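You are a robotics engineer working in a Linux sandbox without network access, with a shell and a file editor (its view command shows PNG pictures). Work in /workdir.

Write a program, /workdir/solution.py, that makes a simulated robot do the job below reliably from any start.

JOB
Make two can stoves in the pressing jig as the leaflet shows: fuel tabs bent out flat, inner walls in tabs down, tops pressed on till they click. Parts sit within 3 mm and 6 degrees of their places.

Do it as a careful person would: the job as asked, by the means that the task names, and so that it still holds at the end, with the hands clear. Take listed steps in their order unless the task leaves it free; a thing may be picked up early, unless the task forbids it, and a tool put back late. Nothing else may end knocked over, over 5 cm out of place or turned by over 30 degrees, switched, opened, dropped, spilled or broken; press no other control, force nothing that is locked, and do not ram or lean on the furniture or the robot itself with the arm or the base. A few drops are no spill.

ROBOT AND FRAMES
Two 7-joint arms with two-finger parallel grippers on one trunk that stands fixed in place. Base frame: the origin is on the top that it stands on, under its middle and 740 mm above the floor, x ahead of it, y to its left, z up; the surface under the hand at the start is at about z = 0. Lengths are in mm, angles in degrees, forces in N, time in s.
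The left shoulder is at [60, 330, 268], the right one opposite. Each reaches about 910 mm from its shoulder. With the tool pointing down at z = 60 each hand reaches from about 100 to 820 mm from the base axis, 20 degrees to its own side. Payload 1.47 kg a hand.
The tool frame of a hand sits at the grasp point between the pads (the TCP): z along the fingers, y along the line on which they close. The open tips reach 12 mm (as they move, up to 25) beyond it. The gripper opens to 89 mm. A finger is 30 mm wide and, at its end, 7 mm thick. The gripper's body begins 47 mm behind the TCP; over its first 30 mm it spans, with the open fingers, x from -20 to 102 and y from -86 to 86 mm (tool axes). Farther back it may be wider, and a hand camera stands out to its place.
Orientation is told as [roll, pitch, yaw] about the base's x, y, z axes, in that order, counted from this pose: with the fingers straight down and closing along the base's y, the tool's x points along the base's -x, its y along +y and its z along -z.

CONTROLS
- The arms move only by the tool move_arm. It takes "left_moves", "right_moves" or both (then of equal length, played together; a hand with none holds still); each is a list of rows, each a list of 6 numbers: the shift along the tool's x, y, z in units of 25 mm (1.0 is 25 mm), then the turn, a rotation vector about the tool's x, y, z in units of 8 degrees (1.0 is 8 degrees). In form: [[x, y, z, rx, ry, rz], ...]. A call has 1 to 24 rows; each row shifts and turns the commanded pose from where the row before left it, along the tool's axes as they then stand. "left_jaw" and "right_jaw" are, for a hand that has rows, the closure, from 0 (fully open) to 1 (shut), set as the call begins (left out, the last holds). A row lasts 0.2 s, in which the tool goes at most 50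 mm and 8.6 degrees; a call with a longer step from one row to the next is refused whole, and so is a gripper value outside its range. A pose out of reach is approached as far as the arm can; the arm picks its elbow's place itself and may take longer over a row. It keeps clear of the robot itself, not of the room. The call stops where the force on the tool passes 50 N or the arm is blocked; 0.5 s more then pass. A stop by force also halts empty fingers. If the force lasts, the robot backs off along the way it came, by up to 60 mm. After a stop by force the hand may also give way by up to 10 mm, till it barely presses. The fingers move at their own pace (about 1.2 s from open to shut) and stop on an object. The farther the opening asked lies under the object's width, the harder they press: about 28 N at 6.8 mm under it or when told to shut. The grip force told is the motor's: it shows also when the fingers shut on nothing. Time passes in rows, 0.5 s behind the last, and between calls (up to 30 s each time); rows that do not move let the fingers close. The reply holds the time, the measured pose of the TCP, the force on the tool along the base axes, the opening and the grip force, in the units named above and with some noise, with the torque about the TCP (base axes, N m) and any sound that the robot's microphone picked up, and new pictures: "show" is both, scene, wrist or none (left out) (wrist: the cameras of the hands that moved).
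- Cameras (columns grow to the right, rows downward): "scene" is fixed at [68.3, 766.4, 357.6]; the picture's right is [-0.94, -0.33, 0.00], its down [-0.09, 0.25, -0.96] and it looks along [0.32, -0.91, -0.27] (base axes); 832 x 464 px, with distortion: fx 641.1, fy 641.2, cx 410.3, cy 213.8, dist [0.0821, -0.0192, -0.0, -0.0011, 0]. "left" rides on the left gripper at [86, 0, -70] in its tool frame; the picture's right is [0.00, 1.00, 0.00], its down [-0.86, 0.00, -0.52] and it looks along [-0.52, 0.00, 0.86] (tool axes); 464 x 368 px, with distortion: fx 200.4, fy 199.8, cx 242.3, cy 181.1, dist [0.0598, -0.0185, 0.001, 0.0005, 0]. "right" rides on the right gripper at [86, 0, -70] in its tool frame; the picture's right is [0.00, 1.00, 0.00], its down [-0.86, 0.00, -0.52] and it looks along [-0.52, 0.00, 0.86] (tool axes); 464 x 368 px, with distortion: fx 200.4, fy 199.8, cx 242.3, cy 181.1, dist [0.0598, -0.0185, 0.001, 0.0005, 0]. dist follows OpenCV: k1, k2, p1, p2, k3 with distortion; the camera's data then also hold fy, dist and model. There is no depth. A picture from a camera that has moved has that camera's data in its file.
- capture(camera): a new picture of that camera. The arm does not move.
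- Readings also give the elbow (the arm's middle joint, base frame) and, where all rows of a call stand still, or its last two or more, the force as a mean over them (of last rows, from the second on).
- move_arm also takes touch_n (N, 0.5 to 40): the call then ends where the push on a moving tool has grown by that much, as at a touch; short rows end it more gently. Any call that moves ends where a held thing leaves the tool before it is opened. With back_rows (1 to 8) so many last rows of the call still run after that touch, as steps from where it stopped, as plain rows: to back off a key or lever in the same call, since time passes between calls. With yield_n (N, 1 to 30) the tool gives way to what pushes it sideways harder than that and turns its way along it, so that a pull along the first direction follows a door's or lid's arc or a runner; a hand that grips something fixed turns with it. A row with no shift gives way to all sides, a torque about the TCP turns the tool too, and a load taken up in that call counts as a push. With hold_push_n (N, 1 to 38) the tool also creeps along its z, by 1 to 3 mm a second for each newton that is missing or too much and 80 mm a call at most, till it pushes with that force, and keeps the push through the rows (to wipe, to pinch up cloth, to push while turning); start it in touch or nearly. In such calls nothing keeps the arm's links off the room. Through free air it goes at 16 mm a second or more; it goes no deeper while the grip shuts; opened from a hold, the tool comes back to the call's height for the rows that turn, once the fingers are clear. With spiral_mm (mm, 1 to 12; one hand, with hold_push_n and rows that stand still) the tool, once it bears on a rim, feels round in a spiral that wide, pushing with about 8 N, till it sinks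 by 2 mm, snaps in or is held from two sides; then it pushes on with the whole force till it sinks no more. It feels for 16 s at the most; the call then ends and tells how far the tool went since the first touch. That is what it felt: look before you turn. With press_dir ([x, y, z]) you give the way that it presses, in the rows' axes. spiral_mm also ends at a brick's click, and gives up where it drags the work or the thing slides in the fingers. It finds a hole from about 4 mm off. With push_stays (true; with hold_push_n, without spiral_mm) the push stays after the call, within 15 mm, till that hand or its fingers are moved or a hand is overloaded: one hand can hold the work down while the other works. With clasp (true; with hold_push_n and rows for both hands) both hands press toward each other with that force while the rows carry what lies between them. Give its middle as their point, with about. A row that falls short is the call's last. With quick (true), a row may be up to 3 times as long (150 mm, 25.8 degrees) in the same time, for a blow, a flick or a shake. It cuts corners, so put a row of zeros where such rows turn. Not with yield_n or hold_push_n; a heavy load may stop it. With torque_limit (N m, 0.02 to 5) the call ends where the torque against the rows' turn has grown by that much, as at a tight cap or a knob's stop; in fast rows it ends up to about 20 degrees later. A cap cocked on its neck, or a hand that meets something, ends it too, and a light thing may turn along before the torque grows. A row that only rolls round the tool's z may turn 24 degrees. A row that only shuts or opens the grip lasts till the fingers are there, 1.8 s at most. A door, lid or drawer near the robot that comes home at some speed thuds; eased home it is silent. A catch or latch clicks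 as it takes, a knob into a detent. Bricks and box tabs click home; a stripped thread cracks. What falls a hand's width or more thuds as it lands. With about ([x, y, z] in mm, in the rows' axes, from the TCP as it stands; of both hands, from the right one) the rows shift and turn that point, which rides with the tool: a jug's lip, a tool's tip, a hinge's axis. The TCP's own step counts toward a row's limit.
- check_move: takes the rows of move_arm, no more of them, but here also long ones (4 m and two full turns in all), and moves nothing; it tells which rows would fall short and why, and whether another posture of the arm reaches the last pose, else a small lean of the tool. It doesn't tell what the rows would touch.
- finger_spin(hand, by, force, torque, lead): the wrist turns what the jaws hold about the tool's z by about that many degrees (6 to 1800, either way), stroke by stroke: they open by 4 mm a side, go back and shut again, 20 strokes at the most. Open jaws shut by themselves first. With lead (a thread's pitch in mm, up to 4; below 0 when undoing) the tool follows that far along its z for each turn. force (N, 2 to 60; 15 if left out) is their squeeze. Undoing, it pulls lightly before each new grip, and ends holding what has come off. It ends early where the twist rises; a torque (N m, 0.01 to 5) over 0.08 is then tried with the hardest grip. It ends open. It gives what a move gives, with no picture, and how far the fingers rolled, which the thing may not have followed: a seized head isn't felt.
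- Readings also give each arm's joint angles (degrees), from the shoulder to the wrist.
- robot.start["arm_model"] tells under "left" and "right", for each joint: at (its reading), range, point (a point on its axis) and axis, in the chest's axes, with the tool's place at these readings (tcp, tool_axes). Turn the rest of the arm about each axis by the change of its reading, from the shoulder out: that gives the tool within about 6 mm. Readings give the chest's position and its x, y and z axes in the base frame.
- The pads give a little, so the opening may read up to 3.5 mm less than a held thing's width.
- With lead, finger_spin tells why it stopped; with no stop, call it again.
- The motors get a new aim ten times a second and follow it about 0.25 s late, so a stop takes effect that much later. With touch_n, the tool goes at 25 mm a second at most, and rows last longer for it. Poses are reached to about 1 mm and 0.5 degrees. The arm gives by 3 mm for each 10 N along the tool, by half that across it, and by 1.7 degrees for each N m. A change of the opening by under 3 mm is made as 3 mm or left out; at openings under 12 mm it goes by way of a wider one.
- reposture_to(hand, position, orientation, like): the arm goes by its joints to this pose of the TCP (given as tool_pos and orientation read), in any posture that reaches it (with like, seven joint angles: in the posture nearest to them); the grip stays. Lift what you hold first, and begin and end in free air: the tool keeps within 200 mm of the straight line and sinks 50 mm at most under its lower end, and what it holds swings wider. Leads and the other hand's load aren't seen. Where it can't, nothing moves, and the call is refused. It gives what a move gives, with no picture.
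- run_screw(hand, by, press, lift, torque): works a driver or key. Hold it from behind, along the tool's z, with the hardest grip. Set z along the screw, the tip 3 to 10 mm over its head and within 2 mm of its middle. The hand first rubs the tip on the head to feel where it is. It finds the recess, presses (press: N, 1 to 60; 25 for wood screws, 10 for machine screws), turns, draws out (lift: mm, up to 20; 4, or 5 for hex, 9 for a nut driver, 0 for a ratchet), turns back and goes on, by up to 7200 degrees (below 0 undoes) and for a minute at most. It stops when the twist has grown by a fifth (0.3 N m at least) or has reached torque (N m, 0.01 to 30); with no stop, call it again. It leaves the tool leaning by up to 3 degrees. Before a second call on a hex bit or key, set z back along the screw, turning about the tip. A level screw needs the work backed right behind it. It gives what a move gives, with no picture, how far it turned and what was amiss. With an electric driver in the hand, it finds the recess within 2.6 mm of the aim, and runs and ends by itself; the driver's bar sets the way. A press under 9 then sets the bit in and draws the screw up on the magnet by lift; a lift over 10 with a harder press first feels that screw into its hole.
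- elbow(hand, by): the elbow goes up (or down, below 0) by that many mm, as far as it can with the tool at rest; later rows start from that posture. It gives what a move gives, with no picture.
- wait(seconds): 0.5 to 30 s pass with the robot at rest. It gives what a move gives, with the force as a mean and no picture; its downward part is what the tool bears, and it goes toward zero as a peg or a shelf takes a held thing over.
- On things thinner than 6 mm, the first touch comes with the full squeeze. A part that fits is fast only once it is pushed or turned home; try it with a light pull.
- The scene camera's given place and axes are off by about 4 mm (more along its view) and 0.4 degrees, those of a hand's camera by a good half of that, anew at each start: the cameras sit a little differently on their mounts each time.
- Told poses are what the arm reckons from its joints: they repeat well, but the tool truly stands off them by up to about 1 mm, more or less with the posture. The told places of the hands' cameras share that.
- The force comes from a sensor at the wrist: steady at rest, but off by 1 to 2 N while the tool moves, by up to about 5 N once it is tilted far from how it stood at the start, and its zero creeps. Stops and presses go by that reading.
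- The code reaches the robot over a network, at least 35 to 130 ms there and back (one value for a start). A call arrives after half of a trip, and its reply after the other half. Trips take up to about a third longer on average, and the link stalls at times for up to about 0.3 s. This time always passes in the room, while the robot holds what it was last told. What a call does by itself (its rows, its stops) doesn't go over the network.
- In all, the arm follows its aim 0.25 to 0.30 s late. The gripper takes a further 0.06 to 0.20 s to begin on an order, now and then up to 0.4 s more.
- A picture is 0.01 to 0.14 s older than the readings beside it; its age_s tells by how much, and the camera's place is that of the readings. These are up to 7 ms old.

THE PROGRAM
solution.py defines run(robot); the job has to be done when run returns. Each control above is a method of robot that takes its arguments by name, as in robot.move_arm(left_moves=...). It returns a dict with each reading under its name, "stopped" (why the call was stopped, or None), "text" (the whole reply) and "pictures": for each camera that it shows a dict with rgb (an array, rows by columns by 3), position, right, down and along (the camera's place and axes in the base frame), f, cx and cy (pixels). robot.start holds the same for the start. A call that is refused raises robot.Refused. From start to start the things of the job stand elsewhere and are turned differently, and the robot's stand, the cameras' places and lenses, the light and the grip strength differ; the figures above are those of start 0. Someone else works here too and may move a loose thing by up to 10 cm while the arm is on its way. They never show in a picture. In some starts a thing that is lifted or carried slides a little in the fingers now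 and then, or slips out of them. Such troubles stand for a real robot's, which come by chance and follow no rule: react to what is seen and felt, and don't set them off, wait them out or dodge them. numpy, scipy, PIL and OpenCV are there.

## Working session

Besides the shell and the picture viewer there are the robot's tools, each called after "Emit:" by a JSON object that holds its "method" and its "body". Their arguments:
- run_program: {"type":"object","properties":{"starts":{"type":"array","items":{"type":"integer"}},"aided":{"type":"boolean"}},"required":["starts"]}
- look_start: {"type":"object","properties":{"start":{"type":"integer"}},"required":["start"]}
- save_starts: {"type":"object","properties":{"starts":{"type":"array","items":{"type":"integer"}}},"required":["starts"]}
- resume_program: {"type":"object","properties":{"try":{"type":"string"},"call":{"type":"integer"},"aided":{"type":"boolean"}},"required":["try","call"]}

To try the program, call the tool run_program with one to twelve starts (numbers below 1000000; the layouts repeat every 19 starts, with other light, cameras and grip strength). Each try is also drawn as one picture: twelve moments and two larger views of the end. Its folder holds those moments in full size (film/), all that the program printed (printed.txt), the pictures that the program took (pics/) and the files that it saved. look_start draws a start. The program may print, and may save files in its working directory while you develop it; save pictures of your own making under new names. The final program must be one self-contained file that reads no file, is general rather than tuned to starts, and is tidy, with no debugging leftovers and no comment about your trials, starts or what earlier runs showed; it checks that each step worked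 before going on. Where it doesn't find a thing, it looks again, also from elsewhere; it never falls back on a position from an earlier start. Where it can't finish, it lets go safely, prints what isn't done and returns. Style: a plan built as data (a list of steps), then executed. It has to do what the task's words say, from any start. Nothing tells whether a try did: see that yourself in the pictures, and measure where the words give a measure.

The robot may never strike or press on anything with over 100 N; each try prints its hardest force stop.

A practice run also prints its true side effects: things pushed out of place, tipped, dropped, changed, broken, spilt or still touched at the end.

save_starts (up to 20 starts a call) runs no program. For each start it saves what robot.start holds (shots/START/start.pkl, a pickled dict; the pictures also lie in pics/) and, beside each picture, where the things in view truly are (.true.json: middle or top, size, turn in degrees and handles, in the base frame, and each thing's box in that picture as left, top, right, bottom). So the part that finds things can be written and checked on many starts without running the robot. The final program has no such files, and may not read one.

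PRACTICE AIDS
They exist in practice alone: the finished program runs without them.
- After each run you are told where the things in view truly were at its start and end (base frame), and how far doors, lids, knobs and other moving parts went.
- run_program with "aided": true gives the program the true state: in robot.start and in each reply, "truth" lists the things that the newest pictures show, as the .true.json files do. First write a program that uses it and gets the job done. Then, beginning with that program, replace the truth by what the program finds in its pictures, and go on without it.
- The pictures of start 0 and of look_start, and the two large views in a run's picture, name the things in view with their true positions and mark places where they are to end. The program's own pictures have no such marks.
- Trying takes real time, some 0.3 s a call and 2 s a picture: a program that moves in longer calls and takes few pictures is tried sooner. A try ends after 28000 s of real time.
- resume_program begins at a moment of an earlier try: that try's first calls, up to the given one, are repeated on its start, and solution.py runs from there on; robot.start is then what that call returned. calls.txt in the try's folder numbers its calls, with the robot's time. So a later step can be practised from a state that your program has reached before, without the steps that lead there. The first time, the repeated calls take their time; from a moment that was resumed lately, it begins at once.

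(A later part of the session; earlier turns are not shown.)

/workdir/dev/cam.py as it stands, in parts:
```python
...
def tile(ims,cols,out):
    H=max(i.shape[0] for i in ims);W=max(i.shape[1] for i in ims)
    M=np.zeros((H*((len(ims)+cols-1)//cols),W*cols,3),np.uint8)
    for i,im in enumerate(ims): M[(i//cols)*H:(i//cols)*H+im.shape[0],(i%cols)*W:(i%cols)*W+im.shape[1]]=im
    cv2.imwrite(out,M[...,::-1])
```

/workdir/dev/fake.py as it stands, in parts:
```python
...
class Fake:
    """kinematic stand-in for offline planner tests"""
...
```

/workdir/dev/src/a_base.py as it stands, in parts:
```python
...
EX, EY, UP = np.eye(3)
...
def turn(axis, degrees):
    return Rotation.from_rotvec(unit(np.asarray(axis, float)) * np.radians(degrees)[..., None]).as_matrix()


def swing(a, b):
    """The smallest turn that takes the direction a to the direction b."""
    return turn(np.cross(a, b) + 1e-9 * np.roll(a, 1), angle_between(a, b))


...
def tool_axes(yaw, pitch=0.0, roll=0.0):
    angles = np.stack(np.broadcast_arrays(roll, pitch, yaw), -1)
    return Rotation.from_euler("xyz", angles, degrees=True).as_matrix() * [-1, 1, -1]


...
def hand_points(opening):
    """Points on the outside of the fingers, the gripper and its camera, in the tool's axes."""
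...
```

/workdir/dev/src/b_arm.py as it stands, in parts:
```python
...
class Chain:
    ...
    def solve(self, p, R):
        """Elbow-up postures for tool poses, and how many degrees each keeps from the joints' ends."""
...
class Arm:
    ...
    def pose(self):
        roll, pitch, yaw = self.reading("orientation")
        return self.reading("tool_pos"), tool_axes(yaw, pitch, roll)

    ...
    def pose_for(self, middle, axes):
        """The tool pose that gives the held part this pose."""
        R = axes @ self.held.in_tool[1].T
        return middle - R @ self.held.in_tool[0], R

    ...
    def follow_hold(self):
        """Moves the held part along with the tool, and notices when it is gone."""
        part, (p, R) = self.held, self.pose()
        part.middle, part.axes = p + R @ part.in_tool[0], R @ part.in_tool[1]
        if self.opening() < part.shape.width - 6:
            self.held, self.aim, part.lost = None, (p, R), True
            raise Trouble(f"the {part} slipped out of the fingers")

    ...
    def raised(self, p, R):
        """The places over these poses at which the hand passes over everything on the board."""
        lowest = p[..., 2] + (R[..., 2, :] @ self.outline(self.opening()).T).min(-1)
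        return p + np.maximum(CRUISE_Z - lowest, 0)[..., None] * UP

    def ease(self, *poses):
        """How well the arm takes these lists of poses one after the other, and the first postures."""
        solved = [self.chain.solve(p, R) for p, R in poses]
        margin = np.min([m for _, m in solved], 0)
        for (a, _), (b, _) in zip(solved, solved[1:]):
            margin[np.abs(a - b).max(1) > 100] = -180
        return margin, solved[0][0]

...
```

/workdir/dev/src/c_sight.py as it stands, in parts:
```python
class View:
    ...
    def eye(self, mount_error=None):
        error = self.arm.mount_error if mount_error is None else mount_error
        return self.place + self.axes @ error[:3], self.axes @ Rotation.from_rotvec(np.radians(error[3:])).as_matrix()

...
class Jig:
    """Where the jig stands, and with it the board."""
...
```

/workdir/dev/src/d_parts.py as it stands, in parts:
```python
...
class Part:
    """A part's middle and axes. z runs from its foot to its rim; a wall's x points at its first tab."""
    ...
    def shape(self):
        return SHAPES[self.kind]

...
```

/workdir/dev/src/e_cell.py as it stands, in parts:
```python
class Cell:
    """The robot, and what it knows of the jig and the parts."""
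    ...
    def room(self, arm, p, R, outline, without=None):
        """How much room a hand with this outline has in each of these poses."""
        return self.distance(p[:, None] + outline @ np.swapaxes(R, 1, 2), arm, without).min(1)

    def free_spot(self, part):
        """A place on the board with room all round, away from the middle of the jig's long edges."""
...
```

```bash
cd /workdir/dev; cat src/e_cell.py src/f_moves.py
```

```text
class Cell:
    """The robot, and what it knows of the jig and the parts."""

    def __init__(self, robot):
        self.robot, self.readings = robot, robot.start
        self.arms = [Arm(self, "left"), Arm(self, "right")]
        self.jig, self.parts = None, {}
        self.clicks = self.surveys = 0
        self.random = np.random.default_rng(0)

    def call(self, control, **arguments):
        reply = getattr(self.robot, control)(**arguments)
        if "left_tool_pos" in reply:
            self.readings = reply
        self.clicks += any(sound in str(reply.get("heard")) for sound in ("snap", "click"))
        for arm in self.arms:
            if arm.held:
                arm.follow_hold()
        return reply

    def other(self, arm):
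        return self.arms[arm is self.arms[0]]

    def make_way(self, arm):
        if not self.other(arm).held:
            self.other(arm).park()

    def distance(self, points, arm=None, without=None):
        """How far points are from everything known, save the given arm and part."""
        gaps = [cylinder_distance(points, np.array([x, y, 0]), UP, radius, height) for x, y, radius, height in COLUMNS]
        if arm:
            p, R = self.other(arm).pose()
            gaps.append(cylinder_distance(points, p + 25 * R[:, 2], -R[:, 2], 105, 300))
        held = [hand.held for hand in self.arms]
        gaps += [part.distance(points) for part in self.parts.values() if not (part is without or part in held or part.lost)]
        if self.jig is None:
            return np.minimum(np.min(gaps, 0), points[..., 2] - 60)
        local = (points - self.jig.middle) @ self.jig.axes
        gaps += [points[..., 2], box_distance(local, [*np.negative(BOARD_HALF), -9], [*BOARD_HALF, BOARD_Z]),
                 box_distance(local, [*np.negative(JIG_HALF), -9], [*JIG_HALF, JIG_Z]),
                 box_distance(local, [RAIL_X, -BOARD_HALF[1], -9], [*BOARD_HALF, RAIL_Z]),
                 np.maximum((LEAFLET_X + LEAFLET_SLOPE * local[..., 2] - local[..., 0]) / np.hypot(1, LEAFLET_SLOPE),
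                            local[..., 2] - LEAFLET_Z)]
        gaps += [cylinder_distance(local, np.array([POST_X, y, 0]), UP, POST_RADIUS, POST_Z) for y in (-POST_Y, POST_Y)]
        return np.min(gaps, 0)

    def room(self, arm, p, R, outline, without=None):
        """How much room a hand with this outline has in each of these poses."""
        return self.distance(p[:, None] + outline @ np.swapaxes(R, 1, 2), arm, without).min(1)

    def free_spot(self, part):
        """A place on the board with room all round, away from the middle of the jig's long edges."""
        x, y = grid(np.arange(-110, 111, 10), np.arange(-330, 331, 10))
        spots = self.jig.point(x, y, BOARD_Z)
        ring = np.vstack([radius * heading(np.arange(0, 360, 30)) for radius in (0, 25, 50, 62)]) + 18 * UP
        blocked = np.maximum(17 - self.distance(spots[:, None] + ring, without=part), 0).sum(1)
        cost = blocked + np.abs(spots[:, 1]) / 25 + np.maximum(310 - spots[:, 0], 0) / 4 + 100 * (np.abs(y) < 150)
        return spots[np.argmin(cost + np.linalg.norm(spots - part.middle, axis=1) / 100)]

    def survey(self):
        """Pictures of the whole table from above, from other places than the last time."""
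        views = []
        for arm in self.arms:
            own = []
            for x, y in SURVEY_PLACES[self.surveys % 2]:
                R = tool_axes(90 * arm.side, 15)
                arm.go(np.array([x, y * arm.side, 340]) - R @ CAMERA_IN_TOOL, R)
                own.append(arm.picture())
            if not arm.wood_tint.any():
                arm.wood_tint = np.median(np.vstack([view.tint[view.clear > 0] for view in own]), 0)
            views += own
        self.surveys += 1
        return views

    def close_ups(self, place, count=3):
        """Pictures of a place from the hand that gets at it best, or else from the other one."""
        def fitness(arm):
            return min(len(arm.viewpoints(place, 135).p), 70) + arm.side * place[1] / 10 + 30 * (not arm.parked())

        views = []
        for arm in sorted(self.arms, key=fitness, reverse=True):
            if len(views) < 2:
                views += arm.look_at(place, count - len(views))
        if len(views) < 2:
            raise Trouble("no camera gets a good view of a place")
        return views

    def recognise(self, place):
        """Looks closely at a place, and notes the part that is there, if any."""
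        views = self.close_ups(place)
        for attitudes in ([UP], [-UP, *heading(np.arange(0, 360, 60))]):
            guesses = [Part(kind, None, place, frame(axis, EX + 0.3 * EY)) for kind in SHAPES for axis in attitudes]
            matches = [guess.search(views) for guess in guesses]
            best = int(np.argmax([score for score, _ in matches]))
            seen = replace(guesses[best], colour=matches[best][1], fresh=True)
            if matches[best][0] > LEAST_MATCH and seen.refit(views) > LEAST_OUTLINE:
                part = self.parts.setdefault((seen.colour, seen.kind), seen)
                part.middle, part.axes, part.lost = seen.middle, seen.axes, False
                part.stand_straight(views)
                if part.shape.tube:
                    part.find_tabs(views)
                return part
        return None

    def take_stock(self, wanted, views=None):
        """Searches the table until the wanted parts are found."""
        def missing():
            return [key for key in wanted if key not in self.parts or self.parts[key].lost]

        for thorough in (False, False, True):
            if not missing():
                return
            for place in likely_places(views or self.survey(), self.jig):
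                known = any(not part.lost and np.linalg.norm((part.middle - place)[:2]) < 34 for part in self.parts.values())
                if missing() and (thorough or not known):
                    self.recognise(place)
            views = None
        if missing():
            raise Trouble("not found: " + ", ".join(" ".join(key) for key in missing()))

    def measure(self, part, above=-np.inf):
        """Measures a part where it is expected. Gives the views, or None if it is not there."""
        views = self.close_ups(part.middle + 8 * UP)
        self.jig.refit(views)
        seen = replace(part)
        score, colour = seen.search(views, 4, 5) if above < 0 else (np.inf, part.colour)
        if score < LEAST_MATCH or colour != part.colour or seen.refit(views, above=above) < LEAST_OUTLINE:
            return None
        if above < 0:
            seen.stand_straight(views)
            if seen.shape.tube:
                seen.find_tabs(views, part.axes)
        part.middle, part.axes, part.fresh = seen.middle, seen.axes, True
        return views

    def find(self, colour, kind):
        """A part with its present pose, wherever it has got to."""
        part = self.parts[colour, kind]
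        if not part.lost and not part.fresh and not self.measure(part):
            part.lost = True
        self.take_stock([(colour, kind)])
        part.fresh = False
        return part


@dataclass
class Grips:
    """Tool poses to take a part in, each with the opening to come in with and a worth."""
    p: np.ndarray
    R: np.ndarray
    opening: np.ndarray
    worth: np.ndarray
    approach: np.ndarray


def grips_from_above(part, depths, closing=None):
    """Grips along the part's axis, with the tips so far below its upper end, closing any way or the given one."""
    up = part.upper_axis
    spin, depth, gap = grid(np.arange(0, 360, 15) if closing is None else (0, 180), depths, (14, 9, 6))
    R = turn(up, spin) @ frame(-up, EX if closing is None else np.cross(closing, up))
    p = part.middle + (part.shape.height / 2 - depth + reach_of_tips(part.shape.width))[:, None] * up
    return Grips(p, R, part.shape.width + gap, gap - 1.5 * np.abs(depth - depths[0]), up)


def grips_past_tabs(wall):
    """Leaning grips on a wall with its tabs up. The pads' edges pass under two of the tabs."""
    tab, lean, flip, length, opening = grid(range(3), (30, 20, 40), (0, 180), (14, 10), (64, 56))
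    R = wall.axes @ tool_axes(120 * tab, lean)
    p = (wall.middle + (TAB_HINGE + 2 - wall.shape.height / 2) * wall.axis - 15 * R[:, :, 0]
         + (length - reach_of_tips(wall.shape.width))[:, None] * R[:, :, 2])
    worth = length + opening / 2 - np.abs(lean - 30) / 2 - flip / 60
    return Grips(p, R @ turn(UP, flip), opening, worth, wall.axis)


def pick_up(cell, part, grips, later=None):
    """Takes a part in the best grip, by either hand. later(arm, p, R) adds how well grips suit what follows."""
    options = []
    for arm in cell.arms:
        before = grips.p + APPROACH * grips.approach
        margin, q = arm.ease((arm.raised(before, grips.R), grips.R), (before, grips.R), (grips.p, grips.R))
        room = np.zeros(len(margin))
        for opening in np.unique(grips.opening):
            some = grips.opening == opening
            outline = np.vstack([hand_points(opening), hand_points(part.shape.width)])
            room[some] = np.min([cell.room(None, grips.p[some] + back * grips.approach, grips.R[some], outline, part)
                                 for back in (0, 15, 30, APPROACH)], 0)
        worth = (grips.worth + 4 * np.minimum(room, 8) + np.minimum(margin, 30) / 3 - arm.joint_way(q) / 60
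                 + arm.side * part.middle[1] / 25 + 5 * (not arm.parked()) + 2 * cell.random.random(len(room)))
        if later:
            worth += later(arm, grips.p, grips.R)
        options += [(worth[i], arm, i) for i in np.flatnonzero((margin > 3) & (room > 0.5) & np.isfinite(worth))]
    for _, arm, i in sorted(options, key=lambda option: -option[0])[:12]:
        try:
            arm.go(grips.p[i] + APPROACH * grips.approach, grips.R[i])
        except NoWay:
            continue
        check_still_there(arm, part)
        arm.set_jaws(grips.opening[i])
        if not arm.settle(grips.p[i], touch=5):
            raise Trouble(f"the fingers met something on their way to the {part}")
        arm.take_hold(part)
        arm.move(arm.aim[0] + APPROACH * grips.approach, step=15, rest=2)
        check_in_hand(arm)
        return arm
    raise Trouble(f"no hand gets at the {part}")


def check_still_there(arm, part):
    seen = replace(part)
    found = seen.refit([arm.picture()], (5, 3, 2), (3, 3, 0.5, 0.5, 0.5))
    if found < 0.25 or np.linalg.norm(seen.middle - part.middle) > 4:
        raise Trouble(f"the {part} is no longer where it was")


def check_in_hand(arm):
    pass


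def carry_over(cell, arm, middle, axis, height):
    """Brings the held part to a height over a pose, turned about its axis as suits the arm best."""
    part = arm.held
    axes = turn(axis, np.arange(0, 360, 15)) @ swing(part.axis, axis) @ part.axes
    p, R = arm.pose_for(middle, axes)
    margin, q = arm.ease((arm.raised(p + height * UP, R), R), (p, R))
    room = np.min([cell.room(arm, p, R, hand_points(part.shape.width + gap), None) for gap in (0, 14)], 0)
    worth = np.minimum(margin, 35) + 2 * np.minimum(room, 20) - arm.joint_way(q) / 15
    for i in np.argsort(-worth)[:8]:
        if margin[i] > 3:
            try:
                return arm.go(p[i] + height * UP, R[i])
            except NoWay:
                continue
    raise Trouble(f"the {arm.name} arm cannot bring the {part} to its place")


def hold_over(arm, middle):
    """Moves the held part's middle to a place in free air, and takes the force there as zero."""
    if not arm.settle(middle - arm.aim[1] @ arm.held.in_tool[0]):
        raise Trouble(f"the {arm.held} cannot be brought to its place")
    arm.tare()


def lower_part(arm, z, force, step=0.8):
    """Lowers the held part's middle to a height. Tells whether this force stopped it earlier."""
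    return arm.feel_down(z + arm.pose()[0][2] - arm.held.middle[2], force, step)


def release(arm):
    arm.aim = arm.pose()[0], arm.aim[1]
    arm.let_go()
    arm.move(arm.aim[0] + APPROACH * UP, step=15)


def set_down(cell, arm, axis):
    """Stands the held part on a free spot of the board, with its axis up or down."""
    part = arm.held
    middle = cell.free_spot(part) + part.shape.height / 2 * UP
    carry_over(cell, arm, middle, axis, 25)
    hold_over(arm, middle + 5 * UP)
    if not lower_part(arm, middle[2] - 6, 2.0, 1.0):
        raise Trouble(f"the {part} did not meet the board")
    release(arm)


def hand_over(cell, giver, depth):
    """The other hand takes the part by its far end, with its fingers across the giver's."""
    part, taker = giver.held, cell.other(giver)
    far = -part.axis if part.axis @ giver.aim[1][:, 2] < 0 else part.axis
    x, y, z, slope, spin, flip = grid((340, 390), (-40, 40), (210, 260, 310), (-25, 0, 25), np.arange(0, 360, 30), (-1, 1))
    middle = np.stack([x, y, z], -1).astype(float)
    toward = turn(EX, slope) @ (EY * taker.side)
    start = frame(far, giver.aim[1][:, 1])
    give_p, give_R = giver.pose_for(middle, frame(toward, EX) @ turn(UP, spin) @ start.T @ part.axes)
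    take_R = frame(-toward, give_R[:, :, 1] * flip[:, None])
    take_p = middle + (part.shape.height / 2 - depth + reach_of_tips(part.shape.width)) * toward
    back = APPROACH * toward
    margin = np.minimum(giver.ease((give_p, give_R), (give_p - back, give_R))[0],
                        taker.ease((take_p + back, take_R), (take_p, take_R))[0])
    room = np.minimum(*(cell.room(None, p, R, hand_points(66)) for p, R in ((give_p, give_R), (take_p, take_R))))
    worth = np.minimum(margin, 35) + np.minimum(room - 50, 0) - z / 15 + 3 * cell.random.random(len(z))
    giver.rise()
    for i in np.argsort(-worth)[:10]:
        try:
            taker.park()
            giver.travel(give_p[i], give_R[i])
            taker.travel(take_p[i] + back[i], take_R[i])
        except NoWay:
            continue
        taker.set_jaws(part.shape.width + 24)
        if not taker.settle(take_p[i], touch=5):
            taker.move(take_p[i] + back[i])
            raise Trouble(f"the {part} was not where the other hand reached for it")
        in_giver, giver.held = part.in_tool, None
        try:
            taker.take_hold(part)
        except Trouble:
            giver.held, part.in_tool = part, in_giver
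            taker.move(take_p[i] + back[i])
            raise
        giver.set_jaws(part.shape.width + 24)
        giver.move(give_p[i] - back[i], step=15)
        giver.park()
        return taker
    raise Trouble(f"the hands cannot meet to turn the {part} over")


def stand(cell, colour, kind, axis):
    """Finds a part, and sees to it that it stands with its axis up or down as given."""
    part = cell.find(colour, kind)
    if angle_between(part.axis, axis) > 150:
        giver = pick_up(cell, part, grips_past_tabs(part) if part.shape.tube else grips_from_above(part, (10,)))
        set_down(cell, hand_over(cell, giver, BENDING_DEPTH if part.shape.tube else 10), axis)
        part = cell.find(colour, kind)
    if angle_between(part.axis, axis) > 30:
        raise Trouble(f"the {part} does not stand the right way up")
    return part


@dataclass
class Edge:
    """The middle of one of the jig's long edges, where a tab is bent."""
    point: np.ndarray
    inward: np.ndarray

    @classmethod
    def of(cls, jig, side):
        return cls(jig.point(side * JIG_HALF[0], 0, JIG_Z), -side * jig.axes[:, 0])

    def wall_pose(self, wall, over, up, lean):
        """The wall's pose, leaning away from the jig, with its rim at the next tab so far over the edge and above it."""
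        tilt = turn(np.cross(self.inward, UP), lean)
        axis, outward = tilt @ -UP, tilt @ self.inward
        middle = self.point + over * self.inward + up * UP - (axis * wall.shape.height + outward * wall.shape.width) / 2
        return middle, frame(axis, outward) @ turn(UP, -120 * wall.flat_tabs)

    def worth(self, cell, arm, wall, in_tool):
        """How well an arm works here with a wall in each of these holds."""
        poses = []
        for over, up, lean in ((3, 70, BENDING_LEAN), (0, -6, BENDING_LEAN), (-2, -7, 0)):
            middle, axes = self.wall_pose(wall, over, up, lean)
            R = axes @ np.swapaxes(in_tool[1], 1, 2)
            poses.append((middle - (R @ in_tool[0][..., None])[..., 0], R))
        margin = arm.ease(*poses)[0]
        room = np.min([cell.room(None, p + 12 * UP, R, hand_points(wall.shape.width), wall) for p, R in poses], 0)
        return np.where((margin > 5) & (room > 4), np.minimum(margin, 30) / 2 + 10 * (self.inward[0] > 0), -np.inf)


def open_tab(arm, edge):
    """Pushes the leaning wall down till the edge slides off its rim onto the tab and bends it most of the way.

    Gives the wall's reckoned overhang when it touches the jig's side.
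    """
    def tool_place(over, up):
        return arm.pose_for(*edge.wall_pose(arm.held, over, up, BENDING_LEAN))[0]

    arm.settle(tool_place(3, 4))
    arm.tare()
    shift, push, slid_at, last_up, last_force = -3 * UP, 9.0, None, np.inf, 0.0
    for count in range(50):
        at, force = arm.nudge(shift)
        over, up = (at - tool_place(0, 0)) @ np.array([edge.inward, UP]).T
        if slid_at is None and last_force > 5 and up < last_up - 1.5:
            slid_at = last_up
        if slid_at is not None and up < slid_at - 4.8:
            return over
        if up < -13 or abs(over) > 8:
            break
        last_up, last_force, push = up, force[2], min(push + 0.3 * (count > 16), 16)
        down = np.clip((push - force[2]) * 0.35, -1, 1.5 if slid_at is None else 0.8)
        out = np.clip((-force @ edge.inward - (0.2 if slid_at is None else 1.0)) * 0.4, -0.7, 0.7)
        shift = -down * UP - out * edge.inward
    raise Trouble("the jig's edge did not catch the tab")


def flatten_tab(arm, edge, over):
    """Lowers the upright wall beside the jig till the opened tab lies flat on the jig's top."""
    def tool_pose(over, up, lean=0):
        return arm.pose_for(*edge.wall_pose(arm.held, over, up, lean))

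    arm.move(*tool_pose(over - 1, 12, BENDING_LEAN), step=6)
    arm.move(*tool_pose(over + 6, 12))
    arm.settle(*tool_pose(over + 6, 4))
    arm.tare()
    if not arm.feel_down(tool_pose(0, -4)[0][2], 1.5):
        raise Trouble("the wall's rim did not meet the jig")
    rim = arm.pose()[0][2] - tool_pose(0, 0)[0][2]
    arm.move(*tool_pose(over + 6, rim + 2))
    arm.settle(*tool_pose(over + rim * np.sin(np.radians(BENDING_LEAN)) - 1.7, rim + 1.5))
    shift, hardest = -3 * UP, 0.0
    for _ in range(24):
        at, force = arm.nudge(shift)
        depth, hardest, shift = tool_pose(0, rim)[0][2] - at[2], max(hardest, force[2]), -0.7 * UP
        if depth > 6.0 or force[2] > (14 if depth > 2 else 7):
            break
    arm.move(arm.aim[0] + 30 * UP, step=8)
    if depth < 5.5 or hardest < 1.5:
        raise Trouble(f"the tab was not pressed flat ({depth:.1f} mm, {hardest:.0f} N)")


def press(arm, place, most, done):
    """Presses on a place with the shut fingers, harder and harder, till done() or up to a force."""
    cell = arm.cell
    R = tool_axes(np.arange(0, 360, 15))
    p = np.tile(place + reach_of_tips(0) * UP, (len(R), 1))
    margin, q = arm.ease((arm.raised(p, R), R), (p, R))
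    best = np.argmax(np.minimum(margin, 40) - arm.joint_way(q) / 15 + cell.random.random(len(R)))
    arm.set_jaws(0)
    arm.go(p[best] + 25 * UP, R[best])
    if not arm.settle(p[best] + 5 * UP, touch=4):
        arm.move(arm.aim[0] + 3 * UP, rest=2)
    arm.tare()
    for _ in range(60):
        force = arm.force()
        if done() or force[2] > most or arm.pose()[0][2] < p[best, 2] - 8:
            break
        sideways = np.linalg.norm(force[:2])
        arm.nudge(give_way(force) - (0.0 if sideways > 3 else 1.0) * UP)
    push = arm.force()[2]
    while arm.force()[2] > 4 and arm.aim[0][2] < p[best, 2] + 15:
        arm.nudge(give_way(arm.force()) + 2 * UP)
    arm.move(p[best] + APPROACH * UP, step=12)
    return push
```

```bash
cd /workdir/dev; cat src/g_steps.py hooks.py
```

```text
def survey_table(cell):
    """Finds the jig, calibrates both hand cameras on it, and finds the six parts."""
    views = cell.survey()
    if cell.jig is None:
        jig = Jig.search(views)
        if jig is None:
            raise Trouble("the jig is not in sight")
        cell.jig = jig
        for arm in cell.arms[::-1]:
            own = arm.look_at(jig.point(0, 0, JIG_Z), 4, 185, all_round=True)
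            if len(own) < 3 or not jig.refit(own, (12, 8, 5, 3, 2, 2, 2), 10, calibrate=True):
                cell.jig = None
                raise Trouble("the jig's outline does not fit the pictures")
    cell.take_stock([(colour, kind) for colour in COLOURS for kind in SHAPES], views)
    for part in cell.parts.values():
        part.fresh = False


def seat_of(cell, part):
    return level(cell.jig.well(part.colour), SEAT_Z[part.kind])


def is_seated(cell, part):
    return np.linalg.norm(part.middle - seat_of(cell, part)) < 3 and angle_between(part.upper_axis, UP) < 5


def bring_to_seat(cell, arm, height):
    """Holds the part so far over its seat, aiming by a last look at the jig."""
    part = arm.held
    carry_over(cell, arm, seat_of(cell, part), -UP if part.shape.tube else UP, height + 35)
    view = arm.picture()
    for thing in cell.parts.values():
        view.cover(thing.middle + thing.shape.rings(12) @ thing.axes.T)
    cell.jig.refit([view], spread=1.5)
    hold_over(arm, seat_of(cell, part) + (height + 35) * UP)
    hold_over(arm, seat_of(cell, part) + height * UP)


def seat_bottom(cell, colour):
    bottom = stand(cell, colour, "bottom", UP)
    arm = pick_up(cell, bottom, grips_from_above(bottom, (13, 9.5, 6.5)))
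    bring_to_seat(cell, arm, 14)
    lower_part(arm, SEAT_Z["bottom"] - 4, 8, 1.2)
    if bottom.middle[2] > SEAT_Z["bottom"] + 4:
        raise Trouble(f"the {bottom} does not go into its well")
    release(arm)
    if not cell.measure(bottom, JIG_Z + 3) or not is_seated(cell, bottom):
        raise Trouble(f"the {bottom} is not seated in its well")


def turn_wall_over(cell, colour):
    stand(cell, colour, "wall", -UP).fresh = True


def bend_tab(cell, colour, number):
    def suits(arm, p, R):
        hold = ((wall.middle - p)[:, None] @ R)[:, 0], np.swapaxes(R, 1, 2) @ wall.axes
        return np.max([Edge.of(cell.jig, side).worth(cell, arm, wall, hold) for side in (-1, 1)], 0)

    wall = stand(cell, colour, "wall", -UP)
    arm = pick_up(cell, wall, grips_from_above(wall, (BENDING_DEPTH,), wall.tab(number)), suits)
    hold = wall.in_tool[0][None], wall.in_tool[1][None]
    side = max((-1, 1), key=lambda side: Edge.of(cell.jig, side).worth(cell, arm, wall, hold)[0])
    arm.go(*arm.pose_for(*Edge.of(cell.jig, side).wall_pose(wall, 3, 30, BENDING_LEAN)))
    edge = Edge.of(cell.jig, side)
    flatten_tab(arm, edge, open_tab(arm, edge))
    wall.flat_tabs = number + 1
    set_down(cell, arm, -UP)
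    cell.measure(wall)


def insert_wall(cell, colour):
    wall, bottom = stand(cell, colour, "wall", -UP), cell.parts[colour, "bottom"]
    arm = pick_up(cell, wall, grips_from_above(wall, (9,)))
    bring_to_seat(cell, arm, 25)
    if lower_part(arm, SEAT_Z["wall"] + 15, 1.5):
        raise Trouble(f"a tab of the {wall} stands on the rim of the {bottom}")
    lower_part(arm, SEAT_Z["wall"] + 6, 1.5, 2.0)
    lower_part(arm, SEAT_Z["wall"] - 3, 2.0)
    if wall.middle[2] > SEAT_Z["wall"] + 3:
        raise Trouble(f"the {wall} does not go down into the {bottom}")
    release(arm)
    cell.measure(wall, 58)


def put_top_on(cell, colour):
    top = stand(cell, colour, "top", UP)
    arm = pick_up(cell, top, grips_from_above(top, (22,)))
    bring_to_seat(cell, arm, 31)
    lower_part(arm, SEAT_Z["top"] + 21, 2.5, 2.0)
    lower_part(arm, SEAT_Z["top"] + 5, 4.0)
    if top.middle[2] > SEAT_Z["top"] + 10:
        raise Trouble(f"the {top} does not go into its bottom")
    cell.clicks = 0
    release(arm)
    top.middle = seat_of(cell, top)
    cell.measure(top, 60)


def press_top(cell, colour):
    top = cell.parts[colour, "top"]
    arm = min(cell.arms, key=Arm.parked)
    push = press(arm, top.middle + (top.shape.height / 2 - LID_DEPTH) * UP, 42, lambda: cell.clicks)
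    if not cell.clicks:
        raise Trouble(f"the {top} did not click under {push:.0f} N")
    cell.measure(top, 60)


PLAN = [("find the jig and the parts", survey_table)]
PLAN += [(f"seat the {colour} bottom in its well", seat_bottom, colour) for colour in COLOURS]
for colour in COLOURS:
    PLAN += [(f"turn the {colour} wall tabs down", turn_wall_over, colour)]
    PLAN += [(f"bend tab {number + 1} of the {colour} wall flat", bend_tab, colour, number) for number in range(3)]
PLAN += [(f"put the {colour} wall into its bottom", insert_wall, colour) for colour in COLOURS]
for colour in COLOURS:
    PLAN += [(f"put the {colour} top on", put_top_on, colour), (f"press the {colour} top till it clicks", press_top, colour)]


def free_hands(cell):
    """Lifts both hands clear, and stands on the board what they hold."""
    for arm in cell.arms:
        arm.aim = arm.pose()
        arm.rise()
    for arm in cell.arms:
        if arm.held:
            set_down(cell, arm, UP * np.sign(arm.held.axis @ -arm.aim[1][:, 2]))


def run(robot):
    cell = Cell(robot)
    for index, (words, step, *arguments) in enumerate(PLAN):
        for _ in range(ATTEMPTS):
            try:
                step(cell, *arguments)
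                break
            except Trouble as trouble:
                print(f"Trouble at '{words}': {trouble}")
                free_hands(cell)
        else:
            print("Not done:", "; ".join(entry[0] for entry in PLAN[index:]))
            break
    for arm in cell.arms:
        arm.park()
# ---- dev hooks ----
import pickle, time, sys, traceback
np.set_printoptions(precision=1, suppress=True, linewidth=200)
LOG=open('log.txt','w',buffering=1); DEV={'truth':{},'views':[],'n':0,'step':'','cell':None,'fresh':set()}
def L(*a): print(f"[{DEV['n']}]",*a,file=LOG)
NAME={'bottom':'can bottom','top':'can top','wall':'inner wall'}
def tru(part): return DEV['truth'].get(f'{part.colour} {NAME[part.kind]}')
def tabs(part): return [t['now'] for n,t in sorted(DEV['truth'].items()) if part.colour in n and 'tab' in n] if part.kind=='wall' else ''
def cmp(part):
    t=tru(part)
    s=f"{part} at {part.middle} tilt {angle_between(part.axis,UP):.1f}"
    if not t: return s
    s+=f" | err {part.middle-t['centre']} true tilt {t['tilt']}"+('' if t['name'] in DEV['fresh'] else ' STALE')
    if part.kind=='wall' and abs(part.axis[2])>.8: s+=f" az err {(bearing(part.axes[:,0])-t['yaw']+98.6*np.sign(part.axis[2])+60)%120-60:.0f} tabs {tabs(part)}"
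    return s
def wrap(owner,name):
    def deco(f):
        if owner is None: old=globals()[name]; globals()[name]=lambda *a,**k:f(old,*a,**k)
        else: old=getattr(owner,name); setattr(owner,name,lambda *a,**k:f(old,*a,**k))
    return deco
class Spy:
    def __init__(s,r): s.r=r; s.start=r.start; s.Refused=r.Refused
    def __getattr__(s,name):
        def f(**kw):
            try: rep=getattr(s.r,name)(**kw)
            except s.Refused as e: L('REFUSED',name,kw.get('hand'),np.array(kw.get('position',0)),np.array(kw.get('like',0)),e); raise
            DEV['n']+=1
            if rep.get('truth'):
                DEV['fresh']={t['name'] for t in rep['truth']}
                for t in rep['truth']: DEV['truth'][t['name']]=t
            if rep.get('stopped'): L('STOP',name,rep['stopped'],[rep[h+'_width'] for h in('left','right')])
            if rep.get('heard'): L('HEARD',rep['heard'])
            return rep
        return f
@wrap(View,'__init__')
def _(old,s,pic,arm,pose,opening):
    old(s,pic,arm,pose,opening); c=arm.cell; s.n=DEV['n']
    DEV['views'].append({'n':DEV['n'],'jpg':cv2.imencode('.png',pic['rgb'])[1],'pic':{k:v for k,v in pic.items() if k!='rgb'},'arm':arm.name,'pose':pose,'opening':opening,'step':DEV['step'],'truth':dict(DEV['truth']),'fresh':DEV['fresh'],
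      'mount':arm.mount_error,'wood':arm.wood_tint,'jig':c.jig and (c.jig.middle,c.jig.yaw,c.jig.green_side),'held':arm.held and str(arm.held),'parts':{k:dict(vars(p)) for k,p in c.parts.items()}})
@wrap(Jig,'refit')
def _(old,s,views,*a,**k):
    m=s.middle; r=old(s,views,*a,**k); t=DEV['truth'].get('pressing jig')
    L('jig',r,len(views),views[0].arm.name,'shift',(s.middle-m)[:2],'err',t and (s.middle-t['centre'])[:2],f'yaw {s.yaw:.2f}',views[0].arm.mount_error if k.get('calibrate') else ''); return r
@wrap(Part,'refit')
def _(old,s,views,*a,**k):
    r=old(s,views,*a,**k)
    if not(a and a[0]==(2,2)): L(f'  refit {len(views)} found {r:.2f}',cmp(s))
    return r
@wrap(Cell,'recognise')
def _(old,s,place): r=old(s,place); L('recognise',place,r and cmp(r)); return r
@wrap(Cell,'measure')
def _(old,s,p,*a):
    r=old(s,p,*a); x=''
    if r and p.kind=='wall': x=[p.tab_signs(r,an)[::40].round(2).tolist() for an in(25,60,90)]
    L('measure',bool(r),cmp(p),x); return r
@wrap(Cell,'survey')
def _(old,s): L('SURVEY'); return old(s)
@wrap(Arm,'take_hold')
def _(old,s,p): old(s,p); L('hold',s.name,str(p),s.opening(),'rpy',tool_angles(s.aim[1]),p.in_tool[0],s.reading('joint angles'))
@wrap(Arm,'nudge')
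def _(old,s,sh):
    at,f=old(s,sh); L('   nudge',sh,'at',at,'F',f,'M',(s.reading('moment')*1000).round(),s.held and s.held.middle); return at,f
@wrap(None,'check_in_hand')
def _(old,arm):
    old(arm); v=arm.picture(); L('in hand',cmp(arm.held)); replace(arm.held).refit([v],(4,3,2),(2,2,2,4,4))
@wrap(None,'open_tab')
def _(old,arm,e): arm.picture(); L('before ramp',cmp(arm.held)); r=old(arm,e); L('over',r); return r
@wrap(None,'hold_over')
def _(old,arm,m): old(arm,m); L('held over',arm.held.middle,'last seen',tru(arm.held) and tru(arm.held)['centre'])
@wrap(Arm,'picture')
def _(old,s):
    v=old(s)
    if s.held: L('pic with',cmp(s.held))
    return v
def _step(words,f):
    def g(cell,*a):
        DEV['step']=words; L('=====',words,cell.readings['clock'])
        try: return f(cell,*a)
        except Trouble as e: L('TROUBLE',e); raise
    return g
PLAN=[(w,_step(w,f),*a) for w,f,*a in PLAN]
@wrap(None,'run')
def _(old,robot):
    try: old(Spy(robot))
    except Exception: L(traceback.format_exc()); raise
    finally: pickle.dump(DEV['views'],open('views.pkl','wb')); L('END',time.process_time())
```

```bash
cd /workdir/dev; cat fake.py data.py vt.py; tail -12 ../runs/027_start1/calls.txt | cut -c1-250; ls ../runs/027_start1 ../runs/027_start1/film | head -40
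```

```text
import pickle, json, numpy as np
class Fake:
    """kinematic stand-in for offline planner tests"""
    class Refused(Exception): pass
    def __init__(s,n,ns):
        s.ns=ns; s.start=pickle.load(open(f'/workdir/shots/{n}/start.pkl','rb')); s.r={k:v for k,v in s.start.items() if k not in('pictures','arm_model')}
        s.ch={h:ns['Chain'](s.start['arm_model'][h],s.start['chest position'],1 if h=='left' else -1) for h in('left','right')}
        t={}
        for c in('scene','left','right'):
            for x in json.load(open(f'/workdir/shots/{n}/pics/000_{c}.true.json'))['things']: t[x['name']]=x
        s.start['truth']=list(t.values()); s.log=[]
    def put(s,h,p,R):
        q,m=s.ch[h].solve(p,R); s.r[h+'_tool_pos']=list(p); s.r[h+'_orientation']=list(s.ns['tool_angles'](R)); s.r[h+'_joint angles']=list(q[0]); s.log.append((h,np.array(p),R,q[0])); return dict(s.r)
    def reposture_to(s,hand,position,orientation,like):
        r,p,y=orientation; return s.put(hand,position,s.ns['tool_axes'](y,p,r))
    def move_arm(s,**kw):
        Rot=s.ns['Rotation']
        for h in('left','right'):
            if h+'_moves' in kw:
                p=np.array(s.r[h+'_tool_pos']); r,pi,y=s.r[h+'_orientation']; R=s.ns['tool_axes'](y,pi,r)
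                for row in kw[h+'_moves']:
                    p=p+R@np.array(row[:3])*25; R=R@Rot.from_rotvec(np.radians(row[3:])*8).as_matrix()
                s.put(h,p,R)
        return dict(s.r)
    def capture(s,camera): return {'pictures':{camera:None}}
import pickle,glob,numpy as np
def sets(pat='026'):
    for f in sorted(glob.glob(f'/workdir/runs/{pat}_start*/views.pkl'),key=lambda f:int(f.split('start')[1].split('/')[0])):
        yield int(f.split('start')[1].split('/')[0]),pickle.load(open(f,'rb'))
import glob,types,numpy as np,cv2,data,cam,time
for f in ('a_base','c_sight','d_parts'):
    try: exec(open(f'/workdir/dev/src/{f}.py').read())
    except FileNotFoundError: pass
def views_of(d):
    arms={n:types.SimpleNamespace(name=n,mount_error=np.zeros(6),wood_tint=np.zeros(2)) for n in('left','right')}
    vs=[]
    for v in d['views']:
        V=View(v['pic'],arms[v['arm']],v['pose'],v['opening']); V.tag=v['tag']; V.truth=v.get('truth'); V.raw=v['pic']['rgb']; vs.append(V)
    for a in arms.values(): a.wood_tint=np.median(np.vstack([v.tint[v.clear>0] for v in vs if v.arm is a and v.tag=='survey']),0)
    return arms,vs
def prepared(d,verbose=False):
    arms,vs=views_of(d); t=time.time()
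    jig=Jig.search([v for v in vs if v.tag=='survey']); T=np.array(d['truth']['pressing jig']['centre'])
    if verbose: print('search',(jig.middle-T)[:2],jig.yaw,jig.green_side,round(time.time()-t,2))
    for a in arms.values():
        f=jig.refit([v for v in vs if v.tag=='jig' and v.arm is a],(12,8,5,3,2,2,2),10,True)
        if verbose: print('  ',a.name,round(f,2),(jig.middle-T)[:2].round(2),round(jig.yaw,2),a.mount_error.round(2))
    return arms,vs,jig
def draw(im,uv,col=(255,0,255),k=1):
    for u in uv: cv2.circle(im,(int((u[0]+.5)*k*16-8),int((u[1]+.5)*k*16-8)),12,col,-1,cv2.LINE_AA,4)
def crop_overlay(v,part,k=2,size=150):
    c=v.project(part.middle); c=np.round(c); im=cv2.getRectSubPix(v.raw,(size+1,size+1),tuple(map(float,c))); im=cv2.resize(im,None,fx=k,fy=k,interpolation=cv2.INTER_CUBIC)
    P=part.outline(v,np.zeros(5))[0]; draw(im,v.project(part.middle+P@part.axes.T)-c+size/2,k=k)
    if part.kind=='wall': draw(im,v.project(part.middle+(heading(np.arange(3)*120.)*22+15*UP)@part.axes.T)-c+size/2,(0,255,255),k=k)
    return im
def groups(vs):
    g={}
    for v in vs:
        if v.tag not in('survey','jig'): g.setdefault(v.tag,[]).append(v)
    return {n:l[-3:] for n,l in g.items()}
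691 921.6 s capture
692 923.4 s move_arm
693 927.0 s reposture_to
694 930.0 s reposture_to
695 931.2 s move_arm
696 934.2 s move_arm
697 935.4 s move_arm
698 936.6 s move_arm
699 938.1 s move_arm
700 939.5 s move_arm
701 941.0 s move_arm
702 943.4 s reposture_to
../runs/027_start1:
calls.txt
film
film.png
log.txt
pics
printed.txt
solution.py
views.pkl

../runs/027_start1/film:
00_0s.png
01_35s.png
02_81s.png
03_118s.png
04_166s.png
05_232s.png
06_323s.png
07_448s.png
08_615s.png
09_718s.png
10_841s.png
11_943s.png
```

```bash
cd /workdir/dev; cat > off.py <<'E'
"""offline: rebuild a Cell from a run's views.pkl"""
import glob,pickle,numpy as np,fake,sys
np.set_printoptions(precision=1,suppress=True,linewidth=200)
for f in sorted(glob.glob('/workdir/dev/src/*.py')): exec(open(f).read())
def load(run): return pickle.load(open(glob.glob(f'/workdir/runs/{run}*/views.pkl')[0],'rb'))
def cell_at(v,start):
    c=Cell(fake.Fake(start%19,globals()))
    c.jig=Jig(*v['jig']); c.parts={k:Part(**d) for k,d in v['parts'].items()}
    return c
E
cat > /tmp/a.py <<'E'
exec(open('/workdir/dev/off.py').read())
V=load('027'); v=V[-1]; c=cell_at(v,1)
for p in c.parts.values(): print(p,p.middle)
w=c.parts['yellow','wall']; print(c.free_spot(w))
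a=c.arms[0]
m=c.free_spot(w)+35*UP
R=tool_axes(np.arange(0,360,15)); p=np.tile(m,(24,1))
print(a.chain.solve(p,R)[1]); print(c.arms[1].chain.solve(p,R)[1])
E
python3 /tmp/a.py
```

```text
Traceback (most recent call last):
  File "/tmp/a.py", line 1, in <module>
    exec(open('/workdir/dev/off.py').read())
    ~~~~^^^^^^^^^^^^^^^^^^^^^^^^^^^^^^^^^^^^
  File "<string>", line 2, in <module>
ModuleNotFoundError: No module named 'fake'
```

```bash
cd /workdir/dev; sed -i 's/^import glob,pickle,numpy as np,fake,sys/import sys; sys.path.insert(0,"\/workdir\/dev")\nimport glob,pickle,numpy as np,fake/' off.py; python3 /tmp/a.py; ls ../shots
```

```text
yellow top [ 335.3 -404.6   25.8]
green bottom [335.4 -39.2  41.7]
yellow bottom [ 335.6 -170.    43.1]
yellow wall [ 265.1 -294.4   75.8]
green top [301.3 131.5  25.5]
green wall [395.  184.8  27.3]
[ 393.2 -314.3    9. ]
[27.4 27.4 27.4 27.4 27.4 27.4 27.4 27.4 27.4 27.4 27.4 27.4 27.4 27.4 27.4 27.4 27.4 27.4 22.3  7.3 -2.3 12.7 27.4 27.4]
[-2.3  7.3 22.3 24.1 24.1 24.1 24.1 24.1 24.1 24.1 24.1 24.1 24.1 24.1 24.1 24.1 24.1 24.1 24.1 24.1 24.1 24.1 24.1 12.7]
0
1
10
11
12
13
14
15
16
17
18
2
3
4
5
6
7
8
9
```

```bash
cd /workdir/dev; cat > /tmp/a.py <<'E'
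exec(open('/workdir/dev/off.py').read())
V=load('027'); v=V[-1]; c=cell_at(v,1)
w=c.parts['yellow','wall']; a=c.arms[0]
R=tool_axes(-166.3,-26.9,61.7); p=np.array([390,0,260.])
c.readings=c.robot.put('left',p,R); a.aim=p,R
c.readings=c.robot.put('right',c.arms[1].parking,tool_axes(-90)); c.arms[1].aim=c.arms[1].pose()
w.in_tool=(np.array([.8,0,17.6]),np.eye(3)); a.held=w; c.readings['left_width']=42.8; a.follow_hold()
print(w.middle,c.free_spot(w))
middle=c.free_spot(w)+18*UP; axis=-UP
axes = turn(axis, np.arange(0, 360, 15)) @ swing(w.axis, axis) @ w.axes
p, R = a.pose_for(middle, axes)
margin, q = a.ease((a.raised(p + 25 * UP, R), R), (p, R))
print(margin); print(q[:3])
print(np.min([c.room(a, p, R, hand_points(w.shape.width + gap), None) for gap in (0, 14)], 0))
E
python3 /tmp/a.py
```

```text
[390.7 -15.8 252.2] [ 393.2 -314.3    9. ]
[-180. -180. -180. -180. -180. -180. -180. -180. -180. -180. -180. -180. -180. -180. -180. -180. -180. -180. -180. -180. -180. -180. -180. -180.]
[[62.7 57.8  0.  45.1  0.  76.6 92.7]
 [62.7 69.1  0.  24.4  0.  86.5 77.7]
 [62.7 69.2  0.  24.2  0.  86.6 62.7]]
[11.9 11.9 11.9 11.9 11.9 11.9 11.9 11.9 11.9 11.9 11.9 11.9 11.9 11.9 11.9 11.9 11.9 11.9 11.9 11.9 11.9 11.9 11.9 11.9]
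```

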